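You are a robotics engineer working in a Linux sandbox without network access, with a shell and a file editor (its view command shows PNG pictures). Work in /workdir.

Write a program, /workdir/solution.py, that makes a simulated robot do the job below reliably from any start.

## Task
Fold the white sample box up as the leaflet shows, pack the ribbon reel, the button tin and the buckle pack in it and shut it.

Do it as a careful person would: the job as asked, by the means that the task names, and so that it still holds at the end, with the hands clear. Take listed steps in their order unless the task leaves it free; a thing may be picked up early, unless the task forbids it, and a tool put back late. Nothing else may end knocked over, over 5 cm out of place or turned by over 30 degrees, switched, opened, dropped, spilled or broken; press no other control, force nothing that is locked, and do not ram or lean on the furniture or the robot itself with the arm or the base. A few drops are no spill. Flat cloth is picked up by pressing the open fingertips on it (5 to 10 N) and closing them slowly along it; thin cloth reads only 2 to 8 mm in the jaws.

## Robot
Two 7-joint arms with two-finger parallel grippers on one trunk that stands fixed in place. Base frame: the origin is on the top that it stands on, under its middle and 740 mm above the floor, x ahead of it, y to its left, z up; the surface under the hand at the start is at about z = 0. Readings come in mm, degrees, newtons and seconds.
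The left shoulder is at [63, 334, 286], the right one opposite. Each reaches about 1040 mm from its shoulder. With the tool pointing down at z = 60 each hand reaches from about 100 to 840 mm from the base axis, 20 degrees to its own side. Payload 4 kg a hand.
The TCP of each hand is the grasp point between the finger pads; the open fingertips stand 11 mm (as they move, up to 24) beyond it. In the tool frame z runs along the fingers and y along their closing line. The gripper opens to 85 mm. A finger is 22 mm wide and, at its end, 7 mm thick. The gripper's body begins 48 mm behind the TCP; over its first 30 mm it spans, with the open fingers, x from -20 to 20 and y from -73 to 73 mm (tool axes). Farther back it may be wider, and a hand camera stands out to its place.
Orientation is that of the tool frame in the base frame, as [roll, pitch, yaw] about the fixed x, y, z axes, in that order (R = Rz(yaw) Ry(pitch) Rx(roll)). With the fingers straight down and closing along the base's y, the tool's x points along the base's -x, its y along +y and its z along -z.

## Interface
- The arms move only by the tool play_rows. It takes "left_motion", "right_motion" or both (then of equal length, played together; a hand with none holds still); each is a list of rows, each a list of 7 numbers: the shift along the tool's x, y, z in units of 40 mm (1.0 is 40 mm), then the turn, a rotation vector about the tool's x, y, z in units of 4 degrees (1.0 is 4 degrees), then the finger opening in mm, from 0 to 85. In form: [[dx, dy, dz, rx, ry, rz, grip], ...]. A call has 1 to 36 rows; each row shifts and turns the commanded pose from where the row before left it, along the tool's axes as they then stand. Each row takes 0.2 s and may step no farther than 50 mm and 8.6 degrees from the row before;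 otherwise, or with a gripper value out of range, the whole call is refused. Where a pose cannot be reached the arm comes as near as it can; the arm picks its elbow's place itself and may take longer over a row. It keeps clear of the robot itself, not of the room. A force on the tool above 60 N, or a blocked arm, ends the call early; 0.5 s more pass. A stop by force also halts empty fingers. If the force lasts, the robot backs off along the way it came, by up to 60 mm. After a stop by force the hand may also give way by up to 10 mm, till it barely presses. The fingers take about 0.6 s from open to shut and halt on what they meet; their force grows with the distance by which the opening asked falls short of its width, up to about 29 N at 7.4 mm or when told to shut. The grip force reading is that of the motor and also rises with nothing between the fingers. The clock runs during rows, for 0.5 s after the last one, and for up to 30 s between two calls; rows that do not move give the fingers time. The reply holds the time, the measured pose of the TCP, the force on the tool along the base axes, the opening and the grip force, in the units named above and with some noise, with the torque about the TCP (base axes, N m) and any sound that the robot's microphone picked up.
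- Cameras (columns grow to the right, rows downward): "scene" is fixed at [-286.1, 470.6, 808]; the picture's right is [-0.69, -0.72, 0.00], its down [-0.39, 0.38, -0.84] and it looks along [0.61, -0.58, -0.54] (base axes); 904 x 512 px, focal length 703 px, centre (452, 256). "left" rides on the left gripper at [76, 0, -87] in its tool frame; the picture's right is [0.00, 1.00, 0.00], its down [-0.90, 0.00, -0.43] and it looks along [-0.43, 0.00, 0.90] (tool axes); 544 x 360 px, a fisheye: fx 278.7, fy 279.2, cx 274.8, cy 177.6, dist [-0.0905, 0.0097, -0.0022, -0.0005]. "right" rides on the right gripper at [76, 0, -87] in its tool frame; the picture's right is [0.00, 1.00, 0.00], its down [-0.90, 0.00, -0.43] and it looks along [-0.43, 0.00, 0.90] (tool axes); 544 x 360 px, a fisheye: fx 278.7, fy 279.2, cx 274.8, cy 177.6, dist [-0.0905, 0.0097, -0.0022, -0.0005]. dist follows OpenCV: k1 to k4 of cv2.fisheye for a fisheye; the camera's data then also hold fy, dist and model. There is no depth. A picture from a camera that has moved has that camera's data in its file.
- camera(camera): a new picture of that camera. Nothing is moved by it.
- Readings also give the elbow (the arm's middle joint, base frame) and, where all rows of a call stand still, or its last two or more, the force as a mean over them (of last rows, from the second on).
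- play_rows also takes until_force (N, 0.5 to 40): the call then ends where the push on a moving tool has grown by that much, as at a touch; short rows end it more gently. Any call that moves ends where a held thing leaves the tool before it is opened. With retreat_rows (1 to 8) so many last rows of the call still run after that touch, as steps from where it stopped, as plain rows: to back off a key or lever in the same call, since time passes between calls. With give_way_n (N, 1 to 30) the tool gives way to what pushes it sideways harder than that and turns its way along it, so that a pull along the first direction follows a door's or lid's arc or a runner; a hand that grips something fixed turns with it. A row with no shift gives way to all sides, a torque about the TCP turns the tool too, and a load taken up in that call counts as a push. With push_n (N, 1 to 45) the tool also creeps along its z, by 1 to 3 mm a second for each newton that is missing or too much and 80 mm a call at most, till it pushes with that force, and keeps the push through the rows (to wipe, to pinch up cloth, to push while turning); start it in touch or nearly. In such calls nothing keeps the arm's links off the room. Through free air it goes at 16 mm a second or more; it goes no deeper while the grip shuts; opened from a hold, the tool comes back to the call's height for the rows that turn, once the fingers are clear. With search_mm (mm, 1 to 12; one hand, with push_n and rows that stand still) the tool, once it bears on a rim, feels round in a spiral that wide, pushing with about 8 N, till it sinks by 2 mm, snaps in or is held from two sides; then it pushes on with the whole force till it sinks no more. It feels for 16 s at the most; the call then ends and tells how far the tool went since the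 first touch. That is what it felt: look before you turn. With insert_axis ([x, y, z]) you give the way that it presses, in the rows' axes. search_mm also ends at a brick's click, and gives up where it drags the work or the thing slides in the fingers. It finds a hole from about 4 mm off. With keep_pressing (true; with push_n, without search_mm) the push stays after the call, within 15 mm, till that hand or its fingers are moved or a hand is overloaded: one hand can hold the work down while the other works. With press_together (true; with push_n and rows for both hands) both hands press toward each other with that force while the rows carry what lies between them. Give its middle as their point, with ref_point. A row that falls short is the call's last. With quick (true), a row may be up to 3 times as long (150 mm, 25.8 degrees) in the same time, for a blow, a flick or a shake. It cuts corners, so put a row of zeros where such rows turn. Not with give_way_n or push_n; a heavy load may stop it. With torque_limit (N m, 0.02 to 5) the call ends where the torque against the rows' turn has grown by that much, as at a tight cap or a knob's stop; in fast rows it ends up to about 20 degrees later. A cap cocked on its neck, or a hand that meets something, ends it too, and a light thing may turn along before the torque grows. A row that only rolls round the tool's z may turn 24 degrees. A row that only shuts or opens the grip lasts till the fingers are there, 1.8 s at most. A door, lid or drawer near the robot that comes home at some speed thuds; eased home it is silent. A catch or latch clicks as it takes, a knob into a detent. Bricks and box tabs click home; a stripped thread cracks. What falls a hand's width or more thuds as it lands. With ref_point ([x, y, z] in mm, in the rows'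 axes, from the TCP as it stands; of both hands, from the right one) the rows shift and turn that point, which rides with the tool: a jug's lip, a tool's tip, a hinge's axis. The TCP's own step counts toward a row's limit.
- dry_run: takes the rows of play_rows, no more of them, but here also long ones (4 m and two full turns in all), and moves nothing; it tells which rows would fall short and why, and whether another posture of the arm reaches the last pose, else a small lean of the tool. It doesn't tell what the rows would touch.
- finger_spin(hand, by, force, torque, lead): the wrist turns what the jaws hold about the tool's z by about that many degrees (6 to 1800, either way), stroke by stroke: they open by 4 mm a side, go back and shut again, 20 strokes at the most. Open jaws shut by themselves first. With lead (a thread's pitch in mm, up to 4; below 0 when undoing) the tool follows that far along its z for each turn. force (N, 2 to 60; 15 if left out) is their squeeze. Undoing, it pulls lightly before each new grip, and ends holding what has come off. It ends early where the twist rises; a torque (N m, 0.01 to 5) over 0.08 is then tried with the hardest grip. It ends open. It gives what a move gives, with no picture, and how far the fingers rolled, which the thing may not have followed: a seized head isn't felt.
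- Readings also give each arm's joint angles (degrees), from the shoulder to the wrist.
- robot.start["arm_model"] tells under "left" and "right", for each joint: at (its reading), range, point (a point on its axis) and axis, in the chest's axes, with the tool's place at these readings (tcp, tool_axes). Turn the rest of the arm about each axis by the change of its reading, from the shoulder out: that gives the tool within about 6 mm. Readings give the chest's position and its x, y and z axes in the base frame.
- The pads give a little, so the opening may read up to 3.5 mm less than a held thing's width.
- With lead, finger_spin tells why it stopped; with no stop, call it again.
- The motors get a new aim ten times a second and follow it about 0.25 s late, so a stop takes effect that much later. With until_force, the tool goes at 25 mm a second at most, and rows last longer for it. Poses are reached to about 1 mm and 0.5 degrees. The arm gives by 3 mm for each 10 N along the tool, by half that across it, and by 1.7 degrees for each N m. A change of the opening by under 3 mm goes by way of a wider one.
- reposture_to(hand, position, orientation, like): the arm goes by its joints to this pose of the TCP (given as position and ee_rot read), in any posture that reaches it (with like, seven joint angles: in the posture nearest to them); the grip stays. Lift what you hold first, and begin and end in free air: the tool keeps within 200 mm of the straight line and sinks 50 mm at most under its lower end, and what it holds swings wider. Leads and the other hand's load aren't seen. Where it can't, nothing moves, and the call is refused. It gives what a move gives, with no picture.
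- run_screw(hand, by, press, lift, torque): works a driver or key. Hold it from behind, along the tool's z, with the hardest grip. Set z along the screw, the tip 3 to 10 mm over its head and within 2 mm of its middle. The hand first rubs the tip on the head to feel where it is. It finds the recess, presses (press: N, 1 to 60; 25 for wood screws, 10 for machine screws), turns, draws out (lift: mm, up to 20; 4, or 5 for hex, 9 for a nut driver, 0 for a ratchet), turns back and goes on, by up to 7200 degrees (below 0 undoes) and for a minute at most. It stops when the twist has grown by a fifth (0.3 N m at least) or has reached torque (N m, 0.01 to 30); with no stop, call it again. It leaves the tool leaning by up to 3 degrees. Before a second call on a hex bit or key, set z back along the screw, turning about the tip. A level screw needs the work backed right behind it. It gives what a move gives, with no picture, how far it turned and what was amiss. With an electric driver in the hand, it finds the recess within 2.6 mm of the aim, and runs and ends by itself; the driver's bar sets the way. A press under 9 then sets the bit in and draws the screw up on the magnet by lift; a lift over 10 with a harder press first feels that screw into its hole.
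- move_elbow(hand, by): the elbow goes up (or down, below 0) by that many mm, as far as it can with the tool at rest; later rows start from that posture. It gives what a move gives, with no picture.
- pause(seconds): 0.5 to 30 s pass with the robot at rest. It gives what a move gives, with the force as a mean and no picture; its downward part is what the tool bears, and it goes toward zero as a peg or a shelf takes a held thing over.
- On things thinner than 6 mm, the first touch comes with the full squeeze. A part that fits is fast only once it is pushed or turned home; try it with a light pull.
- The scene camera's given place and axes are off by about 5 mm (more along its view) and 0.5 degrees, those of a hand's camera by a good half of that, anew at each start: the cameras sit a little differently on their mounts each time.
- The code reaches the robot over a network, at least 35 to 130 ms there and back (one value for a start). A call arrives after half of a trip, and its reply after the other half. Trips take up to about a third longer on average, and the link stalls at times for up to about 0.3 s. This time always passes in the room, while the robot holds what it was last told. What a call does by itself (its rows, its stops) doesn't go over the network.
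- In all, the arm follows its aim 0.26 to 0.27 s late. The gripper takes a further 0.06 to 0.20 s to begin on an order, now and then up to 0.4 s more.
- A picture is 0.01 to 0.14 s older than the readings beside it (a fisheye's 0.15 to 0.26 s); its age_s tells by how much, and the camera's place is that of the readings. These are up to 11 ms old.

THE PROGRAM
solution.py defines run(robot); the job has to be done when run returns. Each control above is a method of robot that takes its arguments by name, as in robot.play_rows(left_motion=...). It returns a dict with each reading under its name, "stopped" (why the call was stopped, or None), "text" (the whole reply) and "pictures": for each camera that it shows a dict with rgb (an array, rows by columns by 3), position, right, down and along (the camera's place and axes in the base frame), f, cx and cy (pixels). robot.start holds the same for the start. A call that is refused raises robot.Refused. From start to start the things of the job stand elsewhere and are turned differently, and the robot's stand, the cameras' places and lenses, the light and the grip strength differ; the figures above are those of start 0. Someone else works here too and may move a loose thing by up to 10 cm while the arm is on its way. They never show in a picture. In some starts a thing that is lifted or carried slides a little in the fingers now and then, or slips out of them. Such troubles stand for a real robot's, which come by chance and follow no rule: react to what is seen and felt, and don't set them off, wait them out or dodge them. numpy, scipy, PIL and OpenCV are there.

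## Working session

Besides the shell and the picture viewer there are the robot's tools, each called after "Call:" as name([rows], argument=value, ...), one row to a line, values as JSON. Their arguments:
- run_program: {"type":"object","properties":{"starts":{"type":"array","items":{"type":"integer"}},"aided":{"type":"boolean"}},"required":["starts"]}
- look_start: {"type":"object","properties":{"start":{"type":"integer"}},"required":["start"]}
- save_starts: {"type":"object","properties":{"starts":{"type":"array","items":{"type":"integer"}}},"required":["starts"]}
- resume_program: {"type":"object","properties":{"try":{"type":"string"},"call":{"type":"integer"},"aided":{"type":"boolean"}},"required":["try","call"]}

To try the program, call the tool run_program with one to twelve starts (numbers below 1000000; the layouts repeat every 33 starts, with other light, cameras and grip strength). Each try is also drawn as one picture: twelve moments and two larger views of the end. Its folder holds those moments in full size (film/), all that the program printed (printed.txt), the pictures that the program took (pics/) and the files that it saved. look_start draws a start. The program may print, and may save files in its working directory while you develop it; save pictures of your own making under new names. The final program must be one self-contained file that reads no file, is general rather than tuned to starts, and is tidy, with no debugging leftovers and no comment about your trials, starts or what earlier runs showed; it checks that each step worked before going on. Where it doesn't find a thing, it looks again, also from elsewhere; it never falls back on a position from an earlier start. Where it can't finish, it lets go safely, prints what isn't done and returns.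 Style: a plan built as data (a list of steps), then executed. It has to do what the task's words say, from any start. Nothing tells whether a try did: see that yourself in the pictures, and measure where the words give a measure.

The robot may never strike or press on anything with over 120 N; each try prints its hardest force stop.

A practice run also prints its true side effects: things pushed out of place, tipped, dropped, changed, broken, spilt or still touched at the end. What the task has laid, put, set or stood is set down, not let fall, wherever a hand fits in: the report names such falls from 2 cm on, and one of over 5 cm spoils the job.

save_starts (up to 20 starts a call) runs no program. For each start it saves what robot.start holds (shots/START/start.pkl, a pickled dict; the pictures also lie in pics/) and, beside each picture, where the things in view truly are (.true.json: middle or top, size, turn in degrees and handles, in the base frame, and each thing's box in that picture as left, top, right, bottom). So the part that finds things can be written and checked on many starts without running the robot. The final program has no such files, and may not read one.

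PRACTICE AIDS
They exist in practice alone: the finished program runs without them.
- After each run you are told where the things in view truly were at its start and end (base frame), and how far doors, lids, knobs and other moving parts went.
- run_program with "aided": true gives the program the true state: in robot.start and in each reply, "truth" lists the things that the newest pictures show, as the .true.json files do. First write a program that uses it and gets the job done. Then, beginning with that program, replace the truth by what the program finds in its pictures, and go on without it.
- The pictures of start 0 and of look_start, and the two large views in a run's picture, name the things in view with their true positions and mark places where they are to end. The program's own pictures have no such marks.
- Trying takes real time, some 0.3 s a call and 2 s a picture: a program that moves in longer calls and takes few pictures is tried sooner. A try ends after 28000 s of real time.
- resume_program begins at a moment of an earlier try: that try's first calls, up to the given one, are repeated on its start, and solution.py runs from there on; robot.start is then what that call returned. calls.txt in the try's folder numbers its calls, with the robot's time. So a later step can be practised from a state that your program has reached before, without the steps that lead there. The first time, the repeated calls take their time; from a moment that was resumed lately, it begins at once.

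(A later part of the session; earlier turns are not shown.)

```bash
cd /workdir && ls dev && wc -l dev/*.py && cat dev/mk.sh && cat dev/a_core.py
```

```text
a_core.py
arms.pkl
b_ways.py
c_job.py
e1.py
e2.py
e3.py
e4.py
kin.py
last.sh
layouts.py
lib0.py
lib1.py
mk.sh
vis.py
x1.py
x2.py
z_dev.py
  429 dev/a_core.py
  189 dev/b_ways.py
  123 dev/c_job.py
   26 dev/e1.py
   26 dev/e2.py
   29 dev/e3.py
   12 dev/e4.py
   38 dev/kin.py
   11 dev/layouts.py
   40 dev/lib0.py
   66 dev/lib1.py
   17 dev/vis.py
   81 dev/x1.py
   13 dev/x2.py
   82 dev/z_dev.py
 1182 total
#!/bin/bash
# usage: mk.sh experiment.py [state.pkl]
cd /workdir
{ cat dev/a_core.py dev/b_ways.py dev/c_job.py dev/z_dev.py; echo; if [ -n "$2" ]; then echo "STATE = '$(base64 -w0 $2)'"; python3 -c "import pickle,sys;print('resume at call',pickle.load(open('$2','rb'))['count'],file=sys.stderr)"; else echo "STATE = None"; fi; cat dev/$1; } > solution.py
python3 -c "import solution"
"""Folds the white sample box, packs the three trimmings in it and shuts it.

Lengths are in mm, angles in degrees, forces in N.  The box frame has its origin on the table
under the middle of the box's floor, y toward the lid and z up.
"""
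import re

import cv2
import numpy as np
from scipy.optimize import least_squares
from scipy.spatial import cKDTree
from scipy.spatial.distance import cdist
from scipy.spatial.transform import Rotation

X, Y, Z = np.eye(3)
HANDS = ("left", "right")


class Trouble(Exception):
    """A step did not come out as it should."""


# ---------------------------------------------------------------- geometry

def vec(*values):
    return np.array(values, float)


def unit(v):
    return v / np.linalg.norm(v, axis=-1, keepdims=True)


def sin(a):
    return np.sin(np.radians(a))


def cos(a):
    return np.cos(np.radians(a))


def bearing(v):
    return np.degrees(np.arctan2(v[..., 1], v[..., 0]))


def heading(a):
    return np.stack([cos(a), sin(a), np.zeros_like(a, dtype=float)], -1)


def wrap(a):
    return (a + 180) % 360 - 180


def turn(rotvec):
    return Rotation.from_rotvec(rotvec, degrees=True).as_matrix()


def spin(a):
    return turn(np.multiply.outer(a, Z))


def angle_between(R0, R1):
    return np.degrees(Rotation.from_matrix(R0.T @ R1).magnitude())


def downward(yaw, lean=np.zeros(3)):
    """A tool that points down with its x toward yaw; the wrist then leans by the level vector lean."""
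    return turn(np.cross(Z, lean)) @ spin(yaw) @ np.diag([1.0, -1.0, -1.0])


def place(pose, points):
    """Points of a frame that lies on the table at pose = (x, y, yaw), in the base frame."""
    return points @ spin(pose[2]).T + vec(pose[0], pose[1], 0)


def unplace(pose, points):
    return (points - vec(pose[0], pose[1], 0)) @ spin(pose[2])


def segment_distance(points, a, b):
    d = points - a
    t = np.clip(d @ (b - a) / ((b - a) @ (b - a)), 0, 1)
    return np.linalg.norm(d - t[..., None] * (b - a), axis=-1)


def along(a, b, step):
    return np.linspace(a, b, max(2, int(np.ceil(np.linalg.norm(np.subtract(b, a)) / step)) + 1))


def inside(polygon, points):
    """Whether the points lie in a convex polygon."""
    edges = np.roll(polygon, -1, 0) - polygon
    d = points[..., None, :2] - polygon
    side = edges[:, 0] * d[..., 1] - edges[:, 1] * d[..., 0]
    return (side >= 0).all(-1) | (side <= 0).all(-1)


# ---------------------------------------------------------------- the box

CARD = 3.0
HALF_W, HALF_D, WALL = 96.5, 86.6, 51.0
EAR_Y, LID_HALF_W, LID_Y, FLAP_Y = 83.2, 92.1, 137.6, 300.5
TOP_Y, INNER_Y, INNER_END = -137.6, -144.4, -191.0


def both_sides(*right_half):
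    return [*right_half, *[(-x, y) for x, y in right_half[::-1]]]


def blank_panels():
    """name: (parent, point of the crease, direction from the crease into the panel, outline), as cut."""
    panels = {
        "floor": (None, None, None, both_sides((HALF_W, -HALF_D), (HALF_W, HALF_D))),
        "front": ("floor", -HALF_D * Y, -Y, both_sides((HALF_W, TOP_Y), (HALF_W, -HALF_D))),
        "top": ("front", TOP_Y * Y, -Y, both_sides((92.5, INNER_Y), (92.5, TOP_Y))),
        "inner": ("top", INNER_Y * Y, -Y, both_sides((90, INNER_END), (92.5, INNER_Y))),
        "back": ("floor", HALF_D * Y, Y, both_sides((95, HALF_D), (95, LID_Y))),
        "lid": ("back", LID_Y * Y, Y, both_sides((LID_HALF_W, LID_Y), (LID_HALF_W, FLAP_Y))),
        "flap": ("lid", FLAP_Y * Y, Y, both_sides((86, FLAP_Y), (78, 343))),
    }
    for s, hand in ((-1, "left"), (1, "right")):
        def mirrored(*points, ys=1):
            return [(s * x, ys * y) for x, y in points]
        panels[hand + " side"] = ("floor", s * HALF_W * X, s * X,
                                  mirrored((HALF_W, -EAR_Y), (148, -EAR_Y), (148, EAR_Y), (HALF_W, EAR_Y)))
        panels[hand + " wing"] = ("lid", s * LID_HALF_W * X + 231 * Y, s * X,
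                                  mirrored((LID_HALF_W, 143), (104, 146), (118, 156), (128, 170), (132, 185),
                                           (132, 277), (LID_HALF_W, 293)))
        for ys, end in ((-1, "front"), (1, "back")):
            panels[f"{hand} {end} ear"] = (hand + " side", ys * EAR_Y * Y, ys * Y,
                                           mirrored((98.5, EAR_Y), (146, EAR_Y), (146, 122), (136, 141),
                                                    (98.5, 141), ys=ys))
    return {name: (*p[:3], np.array(p[3], float)) for name, p in panels.items()}


PANELS = blank_panels()


def panel_frames(angles):
    """For each panel, (R, t) that takes its flat points to the box frame with the creases at these angles."""
    frames = {"floor": (np.eye(3), np.zeros(3))}
    for name, (parent, point, outward, _) in PANELS.items():
        if parent:
            R0, t0 = frames[parent]
            R = turn(np.cross(outward, Z) * angles.get(name, 0))
            pivot = point + CARD / 2 * Z
            frames[name] = (R0 @ R, R0 @ (pivot - R @ pivot) + t0)
    return frames


def panel_samples(outline, step=12):
    rim = np.vstack([along(a, b, step) for a, b in zip(outline, np.roll(outline, -1, 0))])
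    lo, hi = outline.min(0), outline.max(0)
    grid = np.mgrid[lo[0]:hi[0]:step, lo[1]:hi[1]:step].reshape(2, -1).T
    flat = np.vstack([rim, grid[inside(outline, grid)]])
    return np.c_[flat, np.full(len(flat), CARD / 2)]


SAMPLES = {name: panel_samples(panel[3]) for name, panel in PANELS.items()}


def card_points(angles):
    """Points all over the card, in the box frame."""
    return np.vstack([SAMPLES[name] @ R.T + t for name, (R, t) in panel_frames(angles).items()])


# ---------------------------------------------------------------- the robot's shape and reach

UPPER_ARM, FOREARM, WRIST_TO_TCP = 420.8, 314.3, 309.5
SHOULDER = {"left": vec(60, 330, 285.7), "right": vec(60, -330, 285.7)}
POLE = [(vec(0, 0, 0), vec(0, 0, 40), 52), (vec(-80, 0, 105), vec(52, 0, 105), 34),
        (vec(0, 0, 110), vec(-250, 0, 1060), 22)]
FEET = [(s * vec(1, 1, 0), s + 10 * Z, 50) for s in SHOULDER.values()]
FINGER_BALLS = 4


def other(hand):
    return HANDS[1 - HANDS.index(hand)]


def tip_length(gap):
    """How far the fingertips stand beyond the TCP."""
    return np.interp(gap, (0, 20, 40, 60, 85), (24, 24.2, 22.8, 18.8, 11.2))


def hand_balls(gap):
    """Balls (x, y, z, radius) that cover a hand, in the tool frame; the fingers' come first."""
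    tip, y = tip_length(gap), gap / 2
    pairs = [(0, y + 3, tip - 10, 11), (0, y + 5, tip - 28, 12), (0, y + 12, tip - 48, 17),
             (0, 28 + 0.7 * y, tip - 68, 19), (0, 44 + 0.25 * y, -64 - 0.25 * y, 20), (0, 18, -74, 26),
             (56, 28, -152, 25)]
    singles = [(0, 0, -112, 41), (-42, 0, -102, 22), (80, 0, -100, 23), (52, 0, -112, 14),
               (0, 0, -150, 39), (0, 0, -190, 39), (0, 0, -230, 39), (0, 0, -268, 42), (0, 0, -WRIST_TO_TCP, 50)]
    return np.array([(x, s * y, z, r) for x, y, z, r in pairs for s in (1, -1)] + singles)


def hand_centres(P, R, gap):
    """Centres (n, balls, 3) of a hand's balls at n poses."""
    gaps = np.broadcast_to(gap, len(P))
    kinds, index = np.unique(gaps, return_inverse=True)
    local = np.array([hand_balls(g)[:, :3] for g in kinds])[index]
    return P[:, None] + local @ R.transpose(0, 2, 1)


HAND_RADII = hand_balls(0)[:, 3]
FOREARM_AT, UPPER_AT = vec(0.17, 0.34, 0.5, 0.67, 0.84, 1.0), vec(0.15, 0.3, 0.45, 0.6, 0.75, 0.88)
ARM_RADII = np.r_[HAND_RADII, 44, 44, 46, 48, 50, 58, np.full(6, 52)]


def arm_centres(hand, centres, elbow):
    """Adds the balls of the forearm and the upper arm to those of a hand."""
    wrist, shoulder = centres[:, -1], SHOULDER[hand]
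    return np.concatenate([centres, wrist[:, None] + FOREARM_AT[:, None] * (elbow - wrist)[:, None],
                           shoulder + UPPER_AT[:, None] * (elbow - shoulder)[:, None]], 1)


def posture(hand, P, R):
    """The elbow-up posture at n poses: the room left to the joints' ends (as mm), the elbow, the last joint."""
    axis = R[:, :, 2]
    reach = P - WRIST_TO_TCP * axis - SHOULDER[hand]
    d = np.linalg.norm(reach, axis=1)
    toward = reach / d[:, None]
    hinge = unit(np.cross(Z, toward))
    first = np.clip((UPPER_ARM ** 2 - FOREARM ** 2 + d ** 2) / (2 * d), 0, UPPER_ARM)
    upper = first[:, None] * toward + np.sqrt(UPPER_ARM ** 2 - first ** 2)[:, None] * np.cross(toward, hinge)
    forearm = unit(reach - upper)
    bend = np.degrees(np.arccos(np.clip((forearm * axis).sum(1), -1, 1)))
    wrist_hinge = np.cross(forearm, axis)
    wrist_hinge = unit(wrist_hinge * np.sign((wrist_hinge * hinge).sum(1))[:, None] + 0.1 * hinge)
    roll = np.degrees(np.arctan2((wrist_hinge * R[:, :, 0]).sum(1), -(wrist_hinge * R[:, :, 1]).sum(1)))
    room = np.min([722 - d, d - 246, 3 * (115 - bend), 1.5 * (170 - abs(roll)), 2 * (170 - abs(bearing(reach))),
                   np.hypot(reach[:, 0], reach[:, 1]) - 120], 0)
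    return room, SHOULDER[hand] + upper, roll


def to_chart(hand, P, R):
    """Poses as (bearing, radius and height of the wrist, lean out and across, roll): straight lines
    in these terms keep the tool pointing down and never wind the wrist past its end."""
    wrist = P - WRIST_TO_TCP * R[:, :, 2] - SHOULDER[hand] * vec(1, 1, 0)
    azimuth = bearing(wrist)
    local = spin(-azimuth) @ R
    up = -local[:, :, 2]
    lean = np.degrees(np.arccos(np.clip(up[:, 2], -1, 1)))[:, None] * heading(bearing(up))
    roll = bearing((turn(-np.cross(Z, lean)) @ local)[:, :, 0])
    return np.c_[azimuth, np.hypot(wrist[:, 0], wrist[:, 1]), wrist[:, 2], lean[:, :2], roll]


def from_chart(hand, C):
    R = spin(C[:, 0]) @ downward(C[:, 5], np.c_[C[:, 3:5], np.zeros(len(C))])
    wrist = SHOULDER[hand] * vec(1, 1, 0) + C[:, 1:2] * heading(C[:, 0]) + C[:, 2:3] * Z
    return wrist + WRIST_TO_TCP * R[:, :, 2], R


CHART_SCALE = vec(8, 1, 1, 5.5, 5.5, 3)


class Room:
    """What the arms must keep clear of, besides each other and the box."""

    def __init__(self):
        self.leaflet = None
        self.clutter = []

    def distance(self, points):
        """From points to the robot's fixed parts and to the things that stand on the table."""
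        d = [segment_distance(points, a, b) - r for a, b, r in POLE + FEET + self.clutter]
        if self.leaflet is not None:
            q = unplace(self.leaflet, points)
            beyond = np.maximum(abs(q[..., 0]) - LEAFLET_W / 2, 0)
            q[..., 0] = 0
            d += [np.hypot(beyond, segment_distance(q, np.zeros(3), end)) - 4 for end in (LEAFLET_TOP, LEAFLET_HEEL)]
        return np.min(d, 0)

    def clearance(self, centres):
        """Of whole arms (n, balls, 3); the upper arm, which begins at a foot, is left out at its root."""
        keep = np.r_[:len(ARM_RADII) - len(UPPER_AT), -3, -2, -1]
        return (self.distance(centres[:, keep]) - ARM_RADII[keep]).min(1)


LEAFLET_W = 420
LEAFLET_TOP, LEAFLET_HEEL = vec(0, 135, 265), vec(0, 193, 0)


def ball_gap(a, radii_a, b, radii_b):
    """Least gap of each of n sets of balls a (n, k, 3) to all the balls b (..., m, 3)."""
    b = b.reshape(-1, 3)
    d = cdist(a.reshape(-1, 3), b) - np.resize(radii_b, len(b))
    return (d.min(1).reshape(a.shape[:2]) - radii_a).min(1)


# ---------------------------------------------------------------- moving the arms

class Arms:
    """The robot's controls, in terms of poses in the base frame."""

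    def __init__(self, robot):
        self.robot = robot
        self.reply = robot.start
        self.gap = {hand: 85.0 for hand in HANDS}
        self.carrier = None
        self.random = np.random.default_rng(0)

    def pose(self, hand):
        return (vec(*self.reply[hand + "_position"]),
                Rotation.from_euler("xyz", self.reply[hand + "_ee_rot"], degrees=True).as_matrix())

    def force(self, hand):
        return vec(*self.reply[hand + "_contact_force"])

    def centres(self, hand):
        p, R = self.pose(hand)
        return arm_centres(hand, hand_centres(p[None], R[None], self.gap[hand]), vec(*self.reply[hand + "_elbow"])[None])

    def rows(self, hand, poses, step, twist):
        """The rows that lead through the poses, each with the pose that it ends at."""
        p, R = self.pose(hand)
        rows = []
        for p1, R1, *gap in poses:
            self.gap[hand] = float(gap[0]) if gap else self.gap[hand]
            rotvec = Rotation.from_matrix(R.T @ R1).as_rotvec(degrees=True)
            n = int(np.ceil(max(np.linalg.norm(p1 - p) / step, np.linalg.norm(rotvec) / twist, 1)))
            shift = (p1 - p) / n
            for _ in range(n):
                row = [*(R.T @ shift / 40).tolist(), *(rotvec / n / 4).tolist(), self.gap[hand]]
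                p, R = p + shift, R @ turn(rotvec / n)
                rows.append((row, (p, R, self.gap[hand])))
        return rows

    def play(self, hand, poses, step=48, twist=8.4, push=None, **options):
        """Moves through poses (p, R) or (p, R, gap); push is a force (base frame) to keep up meanwhile.
        Returns whether a stop ended the move.  Card that slides off an empty hand doesn't stop it."""
        while poses:
            if push is not None:
                options.update(push_n=float(np.linalg.norm(push)), insert_axis=unit(push @ self.pose(hand)[1]).tolist())
            rows, ends = zip(*self.rows(hand, poses, step, twist))
            self.reply = self.robot.play_rows(**{hand + "_motion": list(rows[:36])}, **options)
            stop, done = self.reply["stopped"], 36
            if stop:
                if "left the tool" not in stop or self.carrier == hand:
                    return True
                done = max(1, int(re.search(r"row (\d+)", stop)[1]) - 1)
            poses = ends[done:]
        return False

    def reach(self, hand, p, R, within=0.8):
        """Goes straight to a pose and takes out the error that a long move leaves."""
        for _ in range(3):
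            if np.linalg.norm(self.pose(hand)[0] - p) < within and angle_between(self.pose(hand)[1], R) < 1:
                return
            self.play(hand, [(p, R)])
        if np.linalg.norm(self.pose(hand)[0] - p) > within + 3:
            raise Trouble(f"the {hand} hand does not reach its pose")

    def shift(self, hand, by, **options):
        p, R = self.pose(hand)
        return self.play(hand, [(p + by, R)], **options)

    def touch(self, hand, by, force=2.5):
        return self.shift(hand, by, step=5, until_force=force)

    def stay(self, hand, rows, **options):
        return self.play(hand, [self.pose(hand)] * rows, **options)

    def set_gap(self, hand, gap):
        if gap != self.gap[hand]:
            self.gap[hand] = float(gap)
            self.reply = self.robot.play_rows(**{hand + "_motion": [[0, 0, 0, 0, 0, 0, float(gap)]]})

    def pause(self, seconds):
        self.reply = self.robot.pause(seconds=seconds)

    def picture(self, camera):
        return self.robot.camera(camera=camera)["pictures"][camera]

    def route(self, hand, p, R, gap, room, card, margin=22):
        """Poses that lead the hand to (p, R), clear of the room, the card and the other arm; or None."""
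        others, tree = self.centres(other(hand)), cKDTree(card)
        widest = max(gap, self.gap[hand])

        def clearance(C):
            P, Rs = from_chart(hand, C)
            joints, elbow, _ = posture(hand, P, Rs)
            hands = [hand_centres(P, Rs, g) for g in {gap, widest}]
            arm = arm_centres(hand, hands[0], elbow)
            return np.min([joints + margin, room.clearance(arm), ball_gap(arm, ARM_RADII, others, ARM_RADII) - 5]
                          + [(np.minimum(tree.query(h)[0], h[..., 2]) - HAND_RADII).min(1) for h in hands], 0)

        here = self.pose(hand)
        ends = to_chart(hand, np.array([here[0], p]), np.array([here[1], R]))
        at_ends = np.minimum(clearance(ends), margin) - 3

        def free(a, b):
            C = along(a * CHART_SCALE, b * CHART_SCALE, 16)
            need = (at_ends + 0.15 * cdist(C, ends * CHART_SCALE)).min(1)
            return (clearance(C / CHART_SCALE) >= np.minimum(need, margin)).all()

        def length(path):
            return np.linalg.norm(np.diff(path, axis=0) * CHART_SCALE, axis=1).sum()

        def candidates():
            yield ends
            for rise in (40, 90, 160, 250, 330):
                raised = ends.copy()
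                raised[:, 2] = np.maximum(ends[:, 2], ends[:, 2].min() + rise)
                yield np.array([ends[0], *raised, ends[1]])
            paths = []
            for _ in range(600):
                raised = ends + self.random.normal(size=(2, 6)) * vec(4, 30, 0, 4, 4, 0)
                raised[:, 2] += self.random.uniform(0, 300, 2)
                via = raised.mean(0) + self.random.normal(size=6) * vec(20, 130, 60, 8, 8, 30)
                paths.append(np.array([ends[0], raised[0], via, raised[1], ends[1]]))
            yield from sorted(paths, key=length)

        for path in candidates():
            if all(free(a, b) for a, b in zip(path, path[1:])):
                return self.thin_out(hand, path)
        return None

    @staticmethod
    def thin_out(hand, path):
        """Poses along a path of the chart, each as far from the last as one row goes."""
        poses = []
        for a, b in zip(path, path[1:]):
            P, R = from_chart(hand, along(a * CHART_SCALE, b * CHART_SCALE, 4) / CHART_SCALE)
            last = 0
            for i in range(1, len(P)):
                if i == len(P) - 1 or np.linalg.norm(P[i + 1] - P[last]) > 47 or angle_between(R[last], R[i + 1]) > 8.2:
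                    poses.append((P[i], R[i]))
                    last = i
        return poses
```

```bash
cd /workdir && cat dev/b_ways.py dev/c_job.py
```

```text
# ---------------------------------------------------------------- ways to do a stroke

class Way:
    """One way to do a stroke: named runs of poses (p, R, gap) in the box frame, and what speaks against it."""

    def __init__(self, cost, **runs):
        self.cost, self.runs = cost, runs
        poses = [pose for run in runs.values() for pose in run[:-1:3] + run[-1:]]
        self.P, self.R, self.gaps = (np.array(column) for column in zip(*poses))
        self.centres = hand_centres(self.P, self.R, self.gaps)


class Finger:
    """The part of a hand that pushes: the pad of the hinder finger, or the narrow side of the shut fingers."""

    def __init__(self, toward, roll, back=0, side=0, gap=0, foremost=False):
        self.gap = float(gap)
        self.R = turn(toward * side) @ turn(np.cross(toward, Z) * back) @ downward(bearing(toward) + roll)
        ahead = toward @ self.R
        if roll % 180:
            edge = [(x, (1 if foremost else -1) * np.sign(ahead[1]) * gap / 2, tip_length(gap)) for x in (-11, 11)]
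        else:
            edge = [(11 * np.sign(ahead[0]), y, tip_length(gap)) for y in (-7, 7)]
        edge = np.array(edge) @ self.R.T
        self.reach = edge.mean(0)
        self.reach[2] = edge[:, 2].min()

    def at(self, point):
        return point - self.reach, self.R, self.gap


def crease_of(name):
    """The middle of a panel's crease, the direction into the panel and its width, in the flat blank."""
    _, point, outward, outline = PANELS[name]
    return point + CARD / 2 * Z, outward, ((outline - point[:2]) @ outward[:2]).max()


def swung(outward, angle):
    return cos(angle) * outward + sin(angle) * Z


def lift_runs(finger, crease, outward, width, up_to):
    """Down beside a flat panel's edge, against it, and up with it."""
    foot = crease * vec(1, 1, 0) + width * outward
    angles = np.r_[0, 0, 4, np.arange(10, up_to - 3, 8), up_to]
    radii = width - np.r_[0, np.interp(angles[1:], (0, 30), (FEED[0], FEED[1]))]
    return dict(near=[finger.at(foot + 12 * outward + 25 * Z), finger.at(foot + 7 * outward + 4 * Z)],
                lift=[finger.at(crease + r * swung(outward, a) - CARD / 2 * Z) for a, r in zip(angles, radii)])


FEED = [3.5, 5.5]


def fold_ways(name, places, up_to):
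    """Ways to lift a flat panel by its edge and to bend it over."""
    crease, outward, width = crease_of(name)
    ways = []
    for shift in places:
        point = crease + shift * np.cross(Z, outward)
        for roll in (90, -90):
            for back, side in ((10, 0),):
                finger = Finger(-outward, roll, back, side, 36)
                over = [finger.at(point + (width + 9) * outward + h * Z) for h in (0.7 * width, 2)]
                for a in np.r_[np.arange(12, up_to, 9), up_to]:
                    r = width - min(11, width * sin(a) - 2)
                    if a < 90 - back:
                        tip = point + width * swung(outward, a) - (width - r) * swung(outward, 90 - back)
                    else:
                        tip = point + r * swung(outward, a)
                    over.append(finger.at(tip + CARD / 2 * swung(outward, a - 90)))
                away = over[-1:-11:-2] + [(over[-10][0] + 30 * Z + 10 * outward, *over[-10][1:])]
                lift = lift_runs(Finger(-outward, roll, 4.5, side, 60), point, outward, width, 42)
                ways.append(Way(abs(side) / 10, **lift, over=over, away=away))
    return ways


def hold_ways(points, leans=(0, 12, 24, 36)):
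    """Ways to press on the card with the shut fingers."""
    ways = []
    corners = np.array([(x, y, 24) for x in (-11, 11) for y in (-7, 7)])
    for lean in leans:
        for toward in np.arange(0, 360, 30) if lean else [0]:
            for roll in np.arange(0, 360, 45):
                R = downward(toward + roll, lean * heading(toward))
                reach = R @ (24 * Z) * vec(1, 1, 0) + (corners @ R.T)[:, 2].min() * Z
                ways += [Way(lean / 20, down=[(p - reach - h * R[:, 2], R, 0.0) for h in (40, 0)]) for p in points]
    return ways


def clear_of(ways, card, margin, skip=0):
    """The ways whose hand, but for its first balls, keeps off these points of the card."""
    tree = cKDTree(card)
    return [w for w in ways if (tree.query(w.centres[:, skip:])[0] - HAND_RADII[skip:]).min() > margin]


def shortfall(value, wanted):
    """What it costs to have less room than wanted; with none at all it can't be done."""
    return np.where(value > 0, 4 * np.clip(1 - value / wanted, 0, 1) ** 2, np.inf)


def rate(hand, ways, pose, room):
    """For a hand and the box at pose: (cost, way, balls of the arm) of the ways that can be done, best first."""
    starts = np.cumsum([0] + [len(w.P) for w in ways])
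    P = place(pose, np.vstack([w.P for w in ways]))
    joints, elbow, _ = posture(hand, P, spin(pose[2]) @ np.vstack([w.R for w in ways]))
    cost = vec(*[w.cost for w in ways]) + shortfall(np.minimum.reduceat(joints, starts[:-1]), 30)
    rated = []
    live = np.flatnonzero(np.isfinite(cost))
    if len(live):
        rows = np.concatenate([np.arange(starts[i], starts[i + 1]) for i in live])
        balls = arm_centres(hand, place(pose, np.vstack([ways[i].centres for i in live])), elbow[rows])
        cuts = np.cumsum([0] + [len(ways[i].P) for i in live])
        cost = cost[live] + shortfall(np.minimum.reduceat(room.clearance(balls), cuts[:-1]) - 10, 30)
        rated = [(c, ways[i], balls[a:b]) for c, i, a, b in zip(cost, live, cuts, cuts[1:]) if np.isfinite(c)]
    return sorted(rated, key=lambda entry: entry[0])


def pair_up(ways, holds, pose, room, held=None, enough=0):
    """The cheapest (cost, worker, way, hold) of all; held = (hand, hold) costs less, as it is there already."""
    best = (np.inf, None, None, None)
    for worker in HANDS:
        strokes = rate(worker, ways, pose, room)
        if not strokes or strokes[0][0] >= best[0]:
            continue
        helps = [(cost + 3, hold, balls) for cost, hold, balls in rate(other(worker), holds, pose, room)]
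        if held and held[0] != worker:
            helps = [(0.0, hold, balls) for _, hold, balls in rate(held[0], [held[1]], pose, room)] + helps
        if not helps:
            continue
        help_cost = vec(*[entry[0] for entry in helps])
        help_balls = np.array([entry[2][-1] for entry in helps])
        for cost, way, balls in strokes:
            hopeful = np.flatnonzero(cost + help_cost < best[0])
            for some in np.array_split(hopeful, len(hopeful) // 60 + 1):
                some = some[cost + help_cost[some] < best[0]]
                if len(some):
                    gaps = ball_gap(help_balls[some], ARM_RADII, balls, ARM_RADII)
                    total = cost + help_cost[some] + shortfall(gaps - 20, 30)
                    if total.min() < best[0]:
                        best = (total.min(), worker, way, helps[some[total.argmin()]][1])
            if best[0] < enough:
                return best
    return best


def ear_ways(name, side_angle, up_to):
    """Ways to sweep an ear of a standing side round to the inside."""
    side = PANELS[name][0]
    R, t = panel_frames({side: side_angle})[side]
    outward, end = PANELS[side][2], PANELS[name][2]
    inward = R @ Z
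    hinge = R @ (HALF_W * outward + 20 * outward + EAR_Y * end + CARD / 2 * Z) + t
    ways = []
    for yaw in np.arange(0, 360, 45):
        for lean in (0,):
            tool = downward(yaw, lean * end)
            outline = np.array([(x, y, 24) for x in (-11, 11) for y in (-9, 9)]) @ tool.T
            middle = outline.mean(0)
            sweep = []
            angles = np.r_[np.arange(-60, up_to, 15), up_to, up_to - 25, up_to - 50, 80, 65]
            heights = np.r_[np.interp(angles[:-4], (0, 75, up_to), (13, 26, 14)), 12, 10, 8, 7]
            for a, height, radius in zip(angles, heights, np.interp(angles, (60, 105), (45, 38))):
                lengthwise, ahead = cos(a) * end + sin(a) * inward, cos(a) * inward - sin(a) * end
                corner = (outline - middle)[((outline - middle) @ ahead).argmax()]
                point = hinge + radius * lengthwise - (CARD / 2 + corner @ ahead) * ahead
                sweep.append((point * vec(1, 1, 0) + height * Z - middle, tool, 0.0))
            up = [(sweep[0][0] + 8 * outward - 10 * end + h * Z, tool, 0.0) for h in (50, 0)]
            ways.append(Way(0, near=up, sweep=sweep[:-4], away=sweep[-4:] + [(sweep[-1][0] + 60 * Z, tool, 0.0)]))
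    return ways


def roll_ways():
    """Ways to lift the front wall, to roll its inner wall over the ears and to pinch it home."""
    crease = vec(0, (TOP_Y + INNER_Y) / 2, CARD / 2)
    ways = []
    for roll in (90, -90):
        def inner(y, z, back, gap):
            return Finger(Y, roll, back, 0, gap, foremost=True).at(vec(0, y, z))
        under = [inner(-212, 45, 10, 0), inner(-208, 3, 10, 0)]
        up = [inner(y, z, 10, 0) for y, z in ((-197, 4), (-194, 20), (-188, 36), (-178, 50), (-165, 62), (-149, 73),
                                              (-131, 81), (-112, 86))] + [inner(-94, 88, 15, 50)]
        over = [inner(y, z, 20, 50) for y, z in ((-72, 86), (-58, 78), (-49, 68), (-45, 56))]
        down = [inner(*point) for point in ((-46, 46, 18, 46), (-50, 36, 14, 41), (-56, 26, 8, 34), (-59, 17, 3, 31),
                                            (-59, 6, 0, 31))]
        ways.append(Way(0, **lift_runs(Finger(Y, roll, 4.5, 0, 60), crease, -Y, crease[1] - INNER_END, 57), under=under,
                        up=up, over=over, down=down, pinch=[inner(y, 6, 0, gap) for y, gap in ((-70, 19), (-78, 10), (-83.2, 0))]))
    return ways


# ---------------------------------------------------------------- the job

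GIVE = 0.6


class Job:
    def __init__(self, robot):
        self.arms = Arms(robot)
        self.room = Room()
        self.box = None
        self.angles = {}
        self.held = None

    def card(self):
        return place(self.box, card_points(self.angles))

    def posed(self, run, by=np.zeros(3)):
        """Poses of the box frame in the base frame."""
        return [(place(self.box, p) + by, spin(self.box[2]) @ R, gap) for p, R, gap in run]

    def go(self, hand, p, R, gap):
        """Brings a hand to a pose through free air."""
        arms = self.arms
        route = arms.route(hand, p, R, gap, self.room, self.card())
        if route is None and not (self.held and self.held[0] != hand):
            self.park(other(hand))
            route = arms.route(hand, p, R, gap, self.room, self.card())
        if route is None:
            raise Trouble(f"there is no free path for the {hand} hand")
        if arms.play(hand, [(*pose, gap) for pose in route]):
            raise Trouble(f"the {hand} hand met something on its way")
        arms.reach(hand, p, R, 2.5)

    def park(self, hand, keep_off=None):
        """Takes a hand up and out of the other one's way."""
        arms = self.arms
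        here = to_chart(hand, *(v[None] for v in arms.pose(hand)))[0]
        C = np.array([(azimuth, radius, height, 0, 0, np.clip(here[5], -120, 120))
                      for azimuth in np.arange(-100, 101, 10) for radius in (300, 380, 460, 540)
                      for height in (500, 600, 700)])
        P, R = from_chart(hand, C)
        joints, elbow, _ = posture(hand, P, R)
        balls = arm_centres(hand, hand_centres(P, R, arms.gap[hand]), elbow)
        others = arms.centres(other(hand))
        others = others if keep_off is None else np.vstack([others.reshape(-1, 3), keep_off.reshape(-1, 3)])
        cost = (np.linalg.norm((C - here) * CHART_SCALE, axis=1) / 200 + shortfall(joints, 30)
                + shortfall(self.room.clearance(balls) - 25, 40)
                + 3 * shortfall(ball_gap(balls, ARM_RADII, others, ARM_RADII) - 40, 120))
        for i in np.argsort(cost)[:8]:
            route = arms.route(hand, P[i], R[i], arms.gap[hand], self.room, self.card())
            if np.isfinite(cost[i]) and route is not None:
                arms.play(hand, route)
                return

    def make_room(self, hand, way):
        """Parks the other hand if it is where this one has to work."""
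        balls = rate(hand, [way], self.box, self.room)[0][2]
        if ball_gap(self.arms.centres(other(hand)), ARM_RADII, balls, ARM_RADII)[0] < 60:
            self.park(other(hand), balls)

    def let_go(self):
        if self.held:
            hand, self.held = self.held[0], None
            self.arms.shift(hand, -45 * self.arms.pose(hand)[1][:, 2])

    def hold(self, hand, way, force):
        """Presses the card down and keeps it so."""
        arms = self.arms
        if self.held == (hand, way):
            return
        self.let_go()
        self.make_room(hand, way)
        above, (p, R, _) = self.posed(way.runs["down"])
        self.go(hand, *above)
        arms.play(hand, [(p + 4 * Z, R)])
        arms.touch(hand, -12 * Z)
        self.held = hand, way
        arms.stay(hand, 4, push=-force * Z, keep_pressing=True)
        for _ in range(3):
            aside = arms.force(hand) * vec(1, 1, 0)
            if np.linalg.norm(aside) < 2.5:
                break
            arms.shift(hand, GIVE * aside, push=-force * Z, keep_pressing=True)

    def begin(self, ways, holds, force=38):
        """Picks the hands and a way, holds the box down and brings the working hand to the way's start."""
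        held = self.held if self.held and self.held[1] in holds else None
        cost, hand, way, hold = pair_up(ways, holds, self.box, self.room, held)
        if hand is None:
            raise Trouble("the hands can't get at it")
        self.hold(other(hand), hold, force)
        self.from_truth()
        self.go(hand, *self.posed(next(iter(way.runs.values())))[0])
        return hand, way

    def lift_edge(self, hand, way, inward, force):
        """Feels for a flat panel's edge and carries it up by friction; returns how far off the edge was."""
        arms = self.arms
        p, R, _ = self.posed(way.runs["near"])[-1]
        arms.reach(hand, p, R)
        arms.touch(hand, -6 * Z, 2)
        self.note("table", hand)
        if not arms.touch(hand, 22 * inward + 0.4 * Z, 4):
            raise Trouble("the edge was not felt")
        self.note("edge", hand)
        off = arms.pose(hand)[0] - self.posed(way.runs["lift"])[0][0]
        arms.play(hand, self.posed(way.runs["lift"][1:], off))
        return (off @ inward) * inward

    def fold(self, name, ways, holds, wait):
        arms = self.arms
        hand, way = self.begin(ways, holds)
        off = self.lift_edge(hand, way, spin(self.box[2]) @ -PANELS[name][2], 15)
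        self.note("lifted", hand, off)
        self.from_truth(); off *= 0
        arms.play(hand, self.posed(way.runs["over"], off))
        arms.play(hand, self.posed(way.runs["over"][-1:], off))
        arms.pause(wait)
        self.note("over", hand)
        arms.play(hand, self.posed(way.runs["away"], off))
        self.note("away", hand)
```

```bash
cd /workdir && cat dev/z_dev.py dev/x1.py dev/x2.py dev/last.sh; ls runs | tail -20
```

```text
# ================================================================ development glue
import pickle, base64, time
np.set_printoptions(precision=1, suppress=True, linewidth=200)
SHORT = {"front wall": "front", "wall top": "top", "inner wall": "inner", "back wall": "back", "lid flap": "flap",
         "left lid wing": "left wing", "right lid wing": "right wing", "": "box"}


class Spy:
    """Counts the calls and keeps the truth."""
    known = set()
    def __init__(self, robot, count=0):
        self.r, self.count, self.T, self.Refused, self.start = robot, count, {}, robot.Refused, robot.start
        self.keep(robot.start)

    def keep(self, reply):
        self.seen = set()
        for t in reply.get("truth") or []:
            n = t["name"].replace("white sample box", "").strip()
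            self.T[SHORT.get(n, n)] = t
            self.seen.add(SHORT.get(n, n))

    def __getattr__(self, name):
        def call(**k):
            reply = getattr(self.r, name)(**k)
            self.count += 1
            self.keep(reply)
            text = reply.get("text", "")
            if reply.get("stopped") and "as was asked" not in reply["stopped"]:
                print("   STOP", self.count, reply["stopped"])
            for k in reply:
                if k not in Spy.known and k not in self.start and not any(w in k for w in ("mean", "stopped", "taken", "pressing", "stops so", "joints")): Spy.known.add(k); print("   KEY", self.count, k, str(reply[k])[:100])
            for word in ("click", "thud", "crack", "short", "sound", "heard"):
                if word in text:
                    i = text.index(word)
                    print("   TEXT", self.count, text[max(0, i - 80):i + 100].replace("\n", " | "))
                    break
            return reply
        return call


class DevJob(Job):
    told = {}
    def from_truth(self):
        T = self.arms.robot.T
        self.box = vec(*T["box"]["centre"][:2], T["box"]["yaw"])
        self.angles = {n: t["now"] for n, t in T.items() if "now" in t}
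        if "sample box leaflet" in T:
            t = T["sample box leaflet"]
            self.room.leaflet = vec(*place((*t["centre"][:2], t["yaw"]), -96 * Y)[:2], t["yaw"])

    def note(self, what, hand=None, *more):
        spy, arms = self.arms.robot, self.arms
        b = spy.T["box"]
        s = f"[{spy.count} t{arms.reply['clock']:.0f}] {what}"
        if hand:
            s += f" {hand} tcp{unplace(self.box, arms.pose(hand)[0])} F{arms.force(hand) @ spin(self.box[2])}"
        if self.held: s += f" H{arms.force(self.held[0]) @ spin(self.box[2])}"
        print(s, *more, "|", *[int(v) for v in b["centre"][:2]], int(b["yaw"]), f"tilt{b['tilt']}" if b["tilt"] else "",
              " ".join(f"{''.join(w[0] for w in n.split()) if ' ' in n else n}={t['now']:.0f}"
                       for n, t in spy.T.items() if "now" in t and abs(t["now"] - self.told.get(n, 0)) > 1.5))
        self.told.update({n: t["now"] for n, t in spy.T.items() if "now" in t and abs(t["now"] - self.told.get(n, 0)) > 1.5})

    def save(self, name):
        spy = self.arms.robot
        held = self.held and (self.held[0], self.held[1].runs)
        state = dict(count=spy.count, T=spy.T, box=self.box, angles=self.angles, held=held, gap=self.arms.gap,
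                     room=self.room.__dict__, extra=getattr(self, "extra", None))
        pickle.dump(state, open(f"state_{name}.pkl", "wb"))
        print(f"=== saved {name} at call {spy.count}")


def make_job(robot):
    state = pickle.loads(base64.b64decode(STATE)) if STATE else None
    job = DevJob(Spy(robot, state["count"] if state else 0))
    if state:
        job.arms.robot.T = {**state["T"], **job.arms.robot.T}
        job.box, job.angles, job.arms.gap, job.extra = state["box"], state["angles"], state["gap"], state["extra"]
        job.room.__dict__.update(state["room"])
        job.held = state["held"] and (state["held"][0], Way(0, **state["held"][1]))
    return job
def sides(job):
    holds = hold_ways([vec(x, y, CARD) for x, y in ((0, 0), (0, 50), (0, -50), (-45, 0), (45, 0))])
    for name in ("right side", "left side"):
        ways = fold_ways(name, (0, -40, 40), 161)
        card = np.vstack([card_points({**job.angles, name: a}) for a in (60, 90, 115, 140, 165)])
        job.fold(name, ways, clear_of(holds, card[card[:, 2] > 8], 4), 4)
        job.from_truth()
    job.save("sides")


def ears(job):
    arms = job.arms
    holds = hold_ways([vec(x, y, CARD) for x, y in ((0, 0), (0, 50), (0, -50), (-45, 0), (45, 0))])
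    for name in ("left front ear", "right front ear", "right back ear", "left back ear"):
        ways = ear_ways(name, job.angles[PANELS[name][0]], 148)
        card = card_points(job.angles)
        hand, way = job.begin(ways, clear_of(holds, card[card[:, 2] > 8], 4), 20)
        job.from_truth()
        arms.play(hand, job.posed(way.runs["near"] + way.runs["sweep"]))
        arms.pause(3)
        arms.play(hand, job.posed(way.runs["away"]))
        job.note("away", hand)
        job.from_truth()
    job.save("ears")


def front(job):
    arms = job.arms
    card = card_points(job.angles)
    good = clear_of(hold_ways([vec(x, 50, CARD) for x in (0,)]), card[card[:, 2] > 8], 4)
    hand, way = job.begin(roll_ways(), good, 38)
    job.from_truth()
    job.lift_edge(hand, way, spin(job.box[2]) @ Y, 14)
    job.note("lifted", hand); job.from_truth()
    arms.play(hand, job.posed(way.runs["under"] + way.runs["up"][:-1]))
    job.note("up", hand)
    job.extra = hand, way.runs
    job.save("up")
    runs = way.runs
    def note(s): job.note(s, hand, arms.reply[hand + "_finger_gap"], arms.reply[hand + "_grip_force"])
    arms.play(hand, job.posed(runs["up"][-1:])); note("up")
    if arms.play(hand, job.posed(runs["over"] + runs["down"]), until_force=20):
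        return note("JAM")
    note("down")
    arms.play(hand, job.posed(runs["pinch"])); note("pinch")
    Rb = spin(job.box[2])
    for k in range(3):
        if arms.reply[hand + "_finger_gap"] < 12: break
        arms.shift(hand, Rb @ vec(0, -4, 2)); note("shove")
    arms.set_gap(hand, 30); note("open")
    arms.shift(hand, 60 * Z)
    note("free")
    job.save("front")
    p, R = arms.pose(hand)
    arms.set_gap(hand, 0)
    job.from_truth()
    arms.reach(hand, place(job.box, vec(0, -76, 24 + 62)), R)
    arms.touch(hand, -15 * Z, 3)
    note("top")
    for f in (10, 20, 30, 45):
        arms.stay(hand, 8, push=-f * Z)
        note(f"press {f}")
    arms.shift(hand, 30 * Z)
    note("free")
    job.save("pressed")


def wings(job):
    holds = hold_ways([vec(x, y, CARD) for x, y in ((0, 220), (0, 170), (0, 265), (-45, 220), (45, 220))])
    for name, places in (("flap", (0, -40, 40)), ("right wing", (0, -25, 25)), ("left wing", (0, -25, 25))):
        job.from_truth()
        ways = fold_ways(name, places, 170)
        card = np.vstack([card_points({**job.angles, name: a}) for a in (60, 90, 115, 140, 165)])
        job.fold(name, ways, clear_of(holds, card[card[:, 2] > 8], 4), 4)
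    job.from_truth()
    job.save("wings")


def run(robot):
    job = make_job(robot); job.from_truth()
    sides(job); ears(job); front(job); wings(job)
def run(robot):
    job = make_job(robot); job.from_truth(); arms = job.arms
    floor = hold_ways([vec(x, y, CARD) for x, y in ((0, 0), (0, 50), (0, -50), (-45, 0), (45, 0))])
    lid = hold_ways([vec(x, y, CARD) for x, y in ((0, 220), (0, 170), (0, 265), (-45, 220), (45, 220))])
    for name, holds in (("right side", floor), ("left side", floor), ("flap", lid), ("right wing", lid), ("left wing", lid)):
        job.from_truth()
        ways = fold_ways(name, (0, -25, 25), 170)
        hand, way = job.begin(ways, holds)
        off = job.lift_edge(hand, way, spin(job.box[2]) @ -PANELS[name][2], 15)
        job.note("lifted " + name, hand, off)
        arms.play(hand, job.posed(way.runs["over"][:1], off))
        job.note("rest", hand)
        arms.shift(hand, 40 * Z)
#!/bin/bash
d=$(ls -d /workdir/runs/* | tail -${2:-1}); for x in $d; do echo $x; cut -c1-${1:-220} $x/printed.txt; done
019_start28
020_start28
021_start28
022_start28
023_start28
024_start28
025_start28
026_start28
027_start28
028_start28
029_start28
030_start28
031_start28
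032_start28
032_start61
033_start61
034_start25
034_start58
035_start25
035_start29
```

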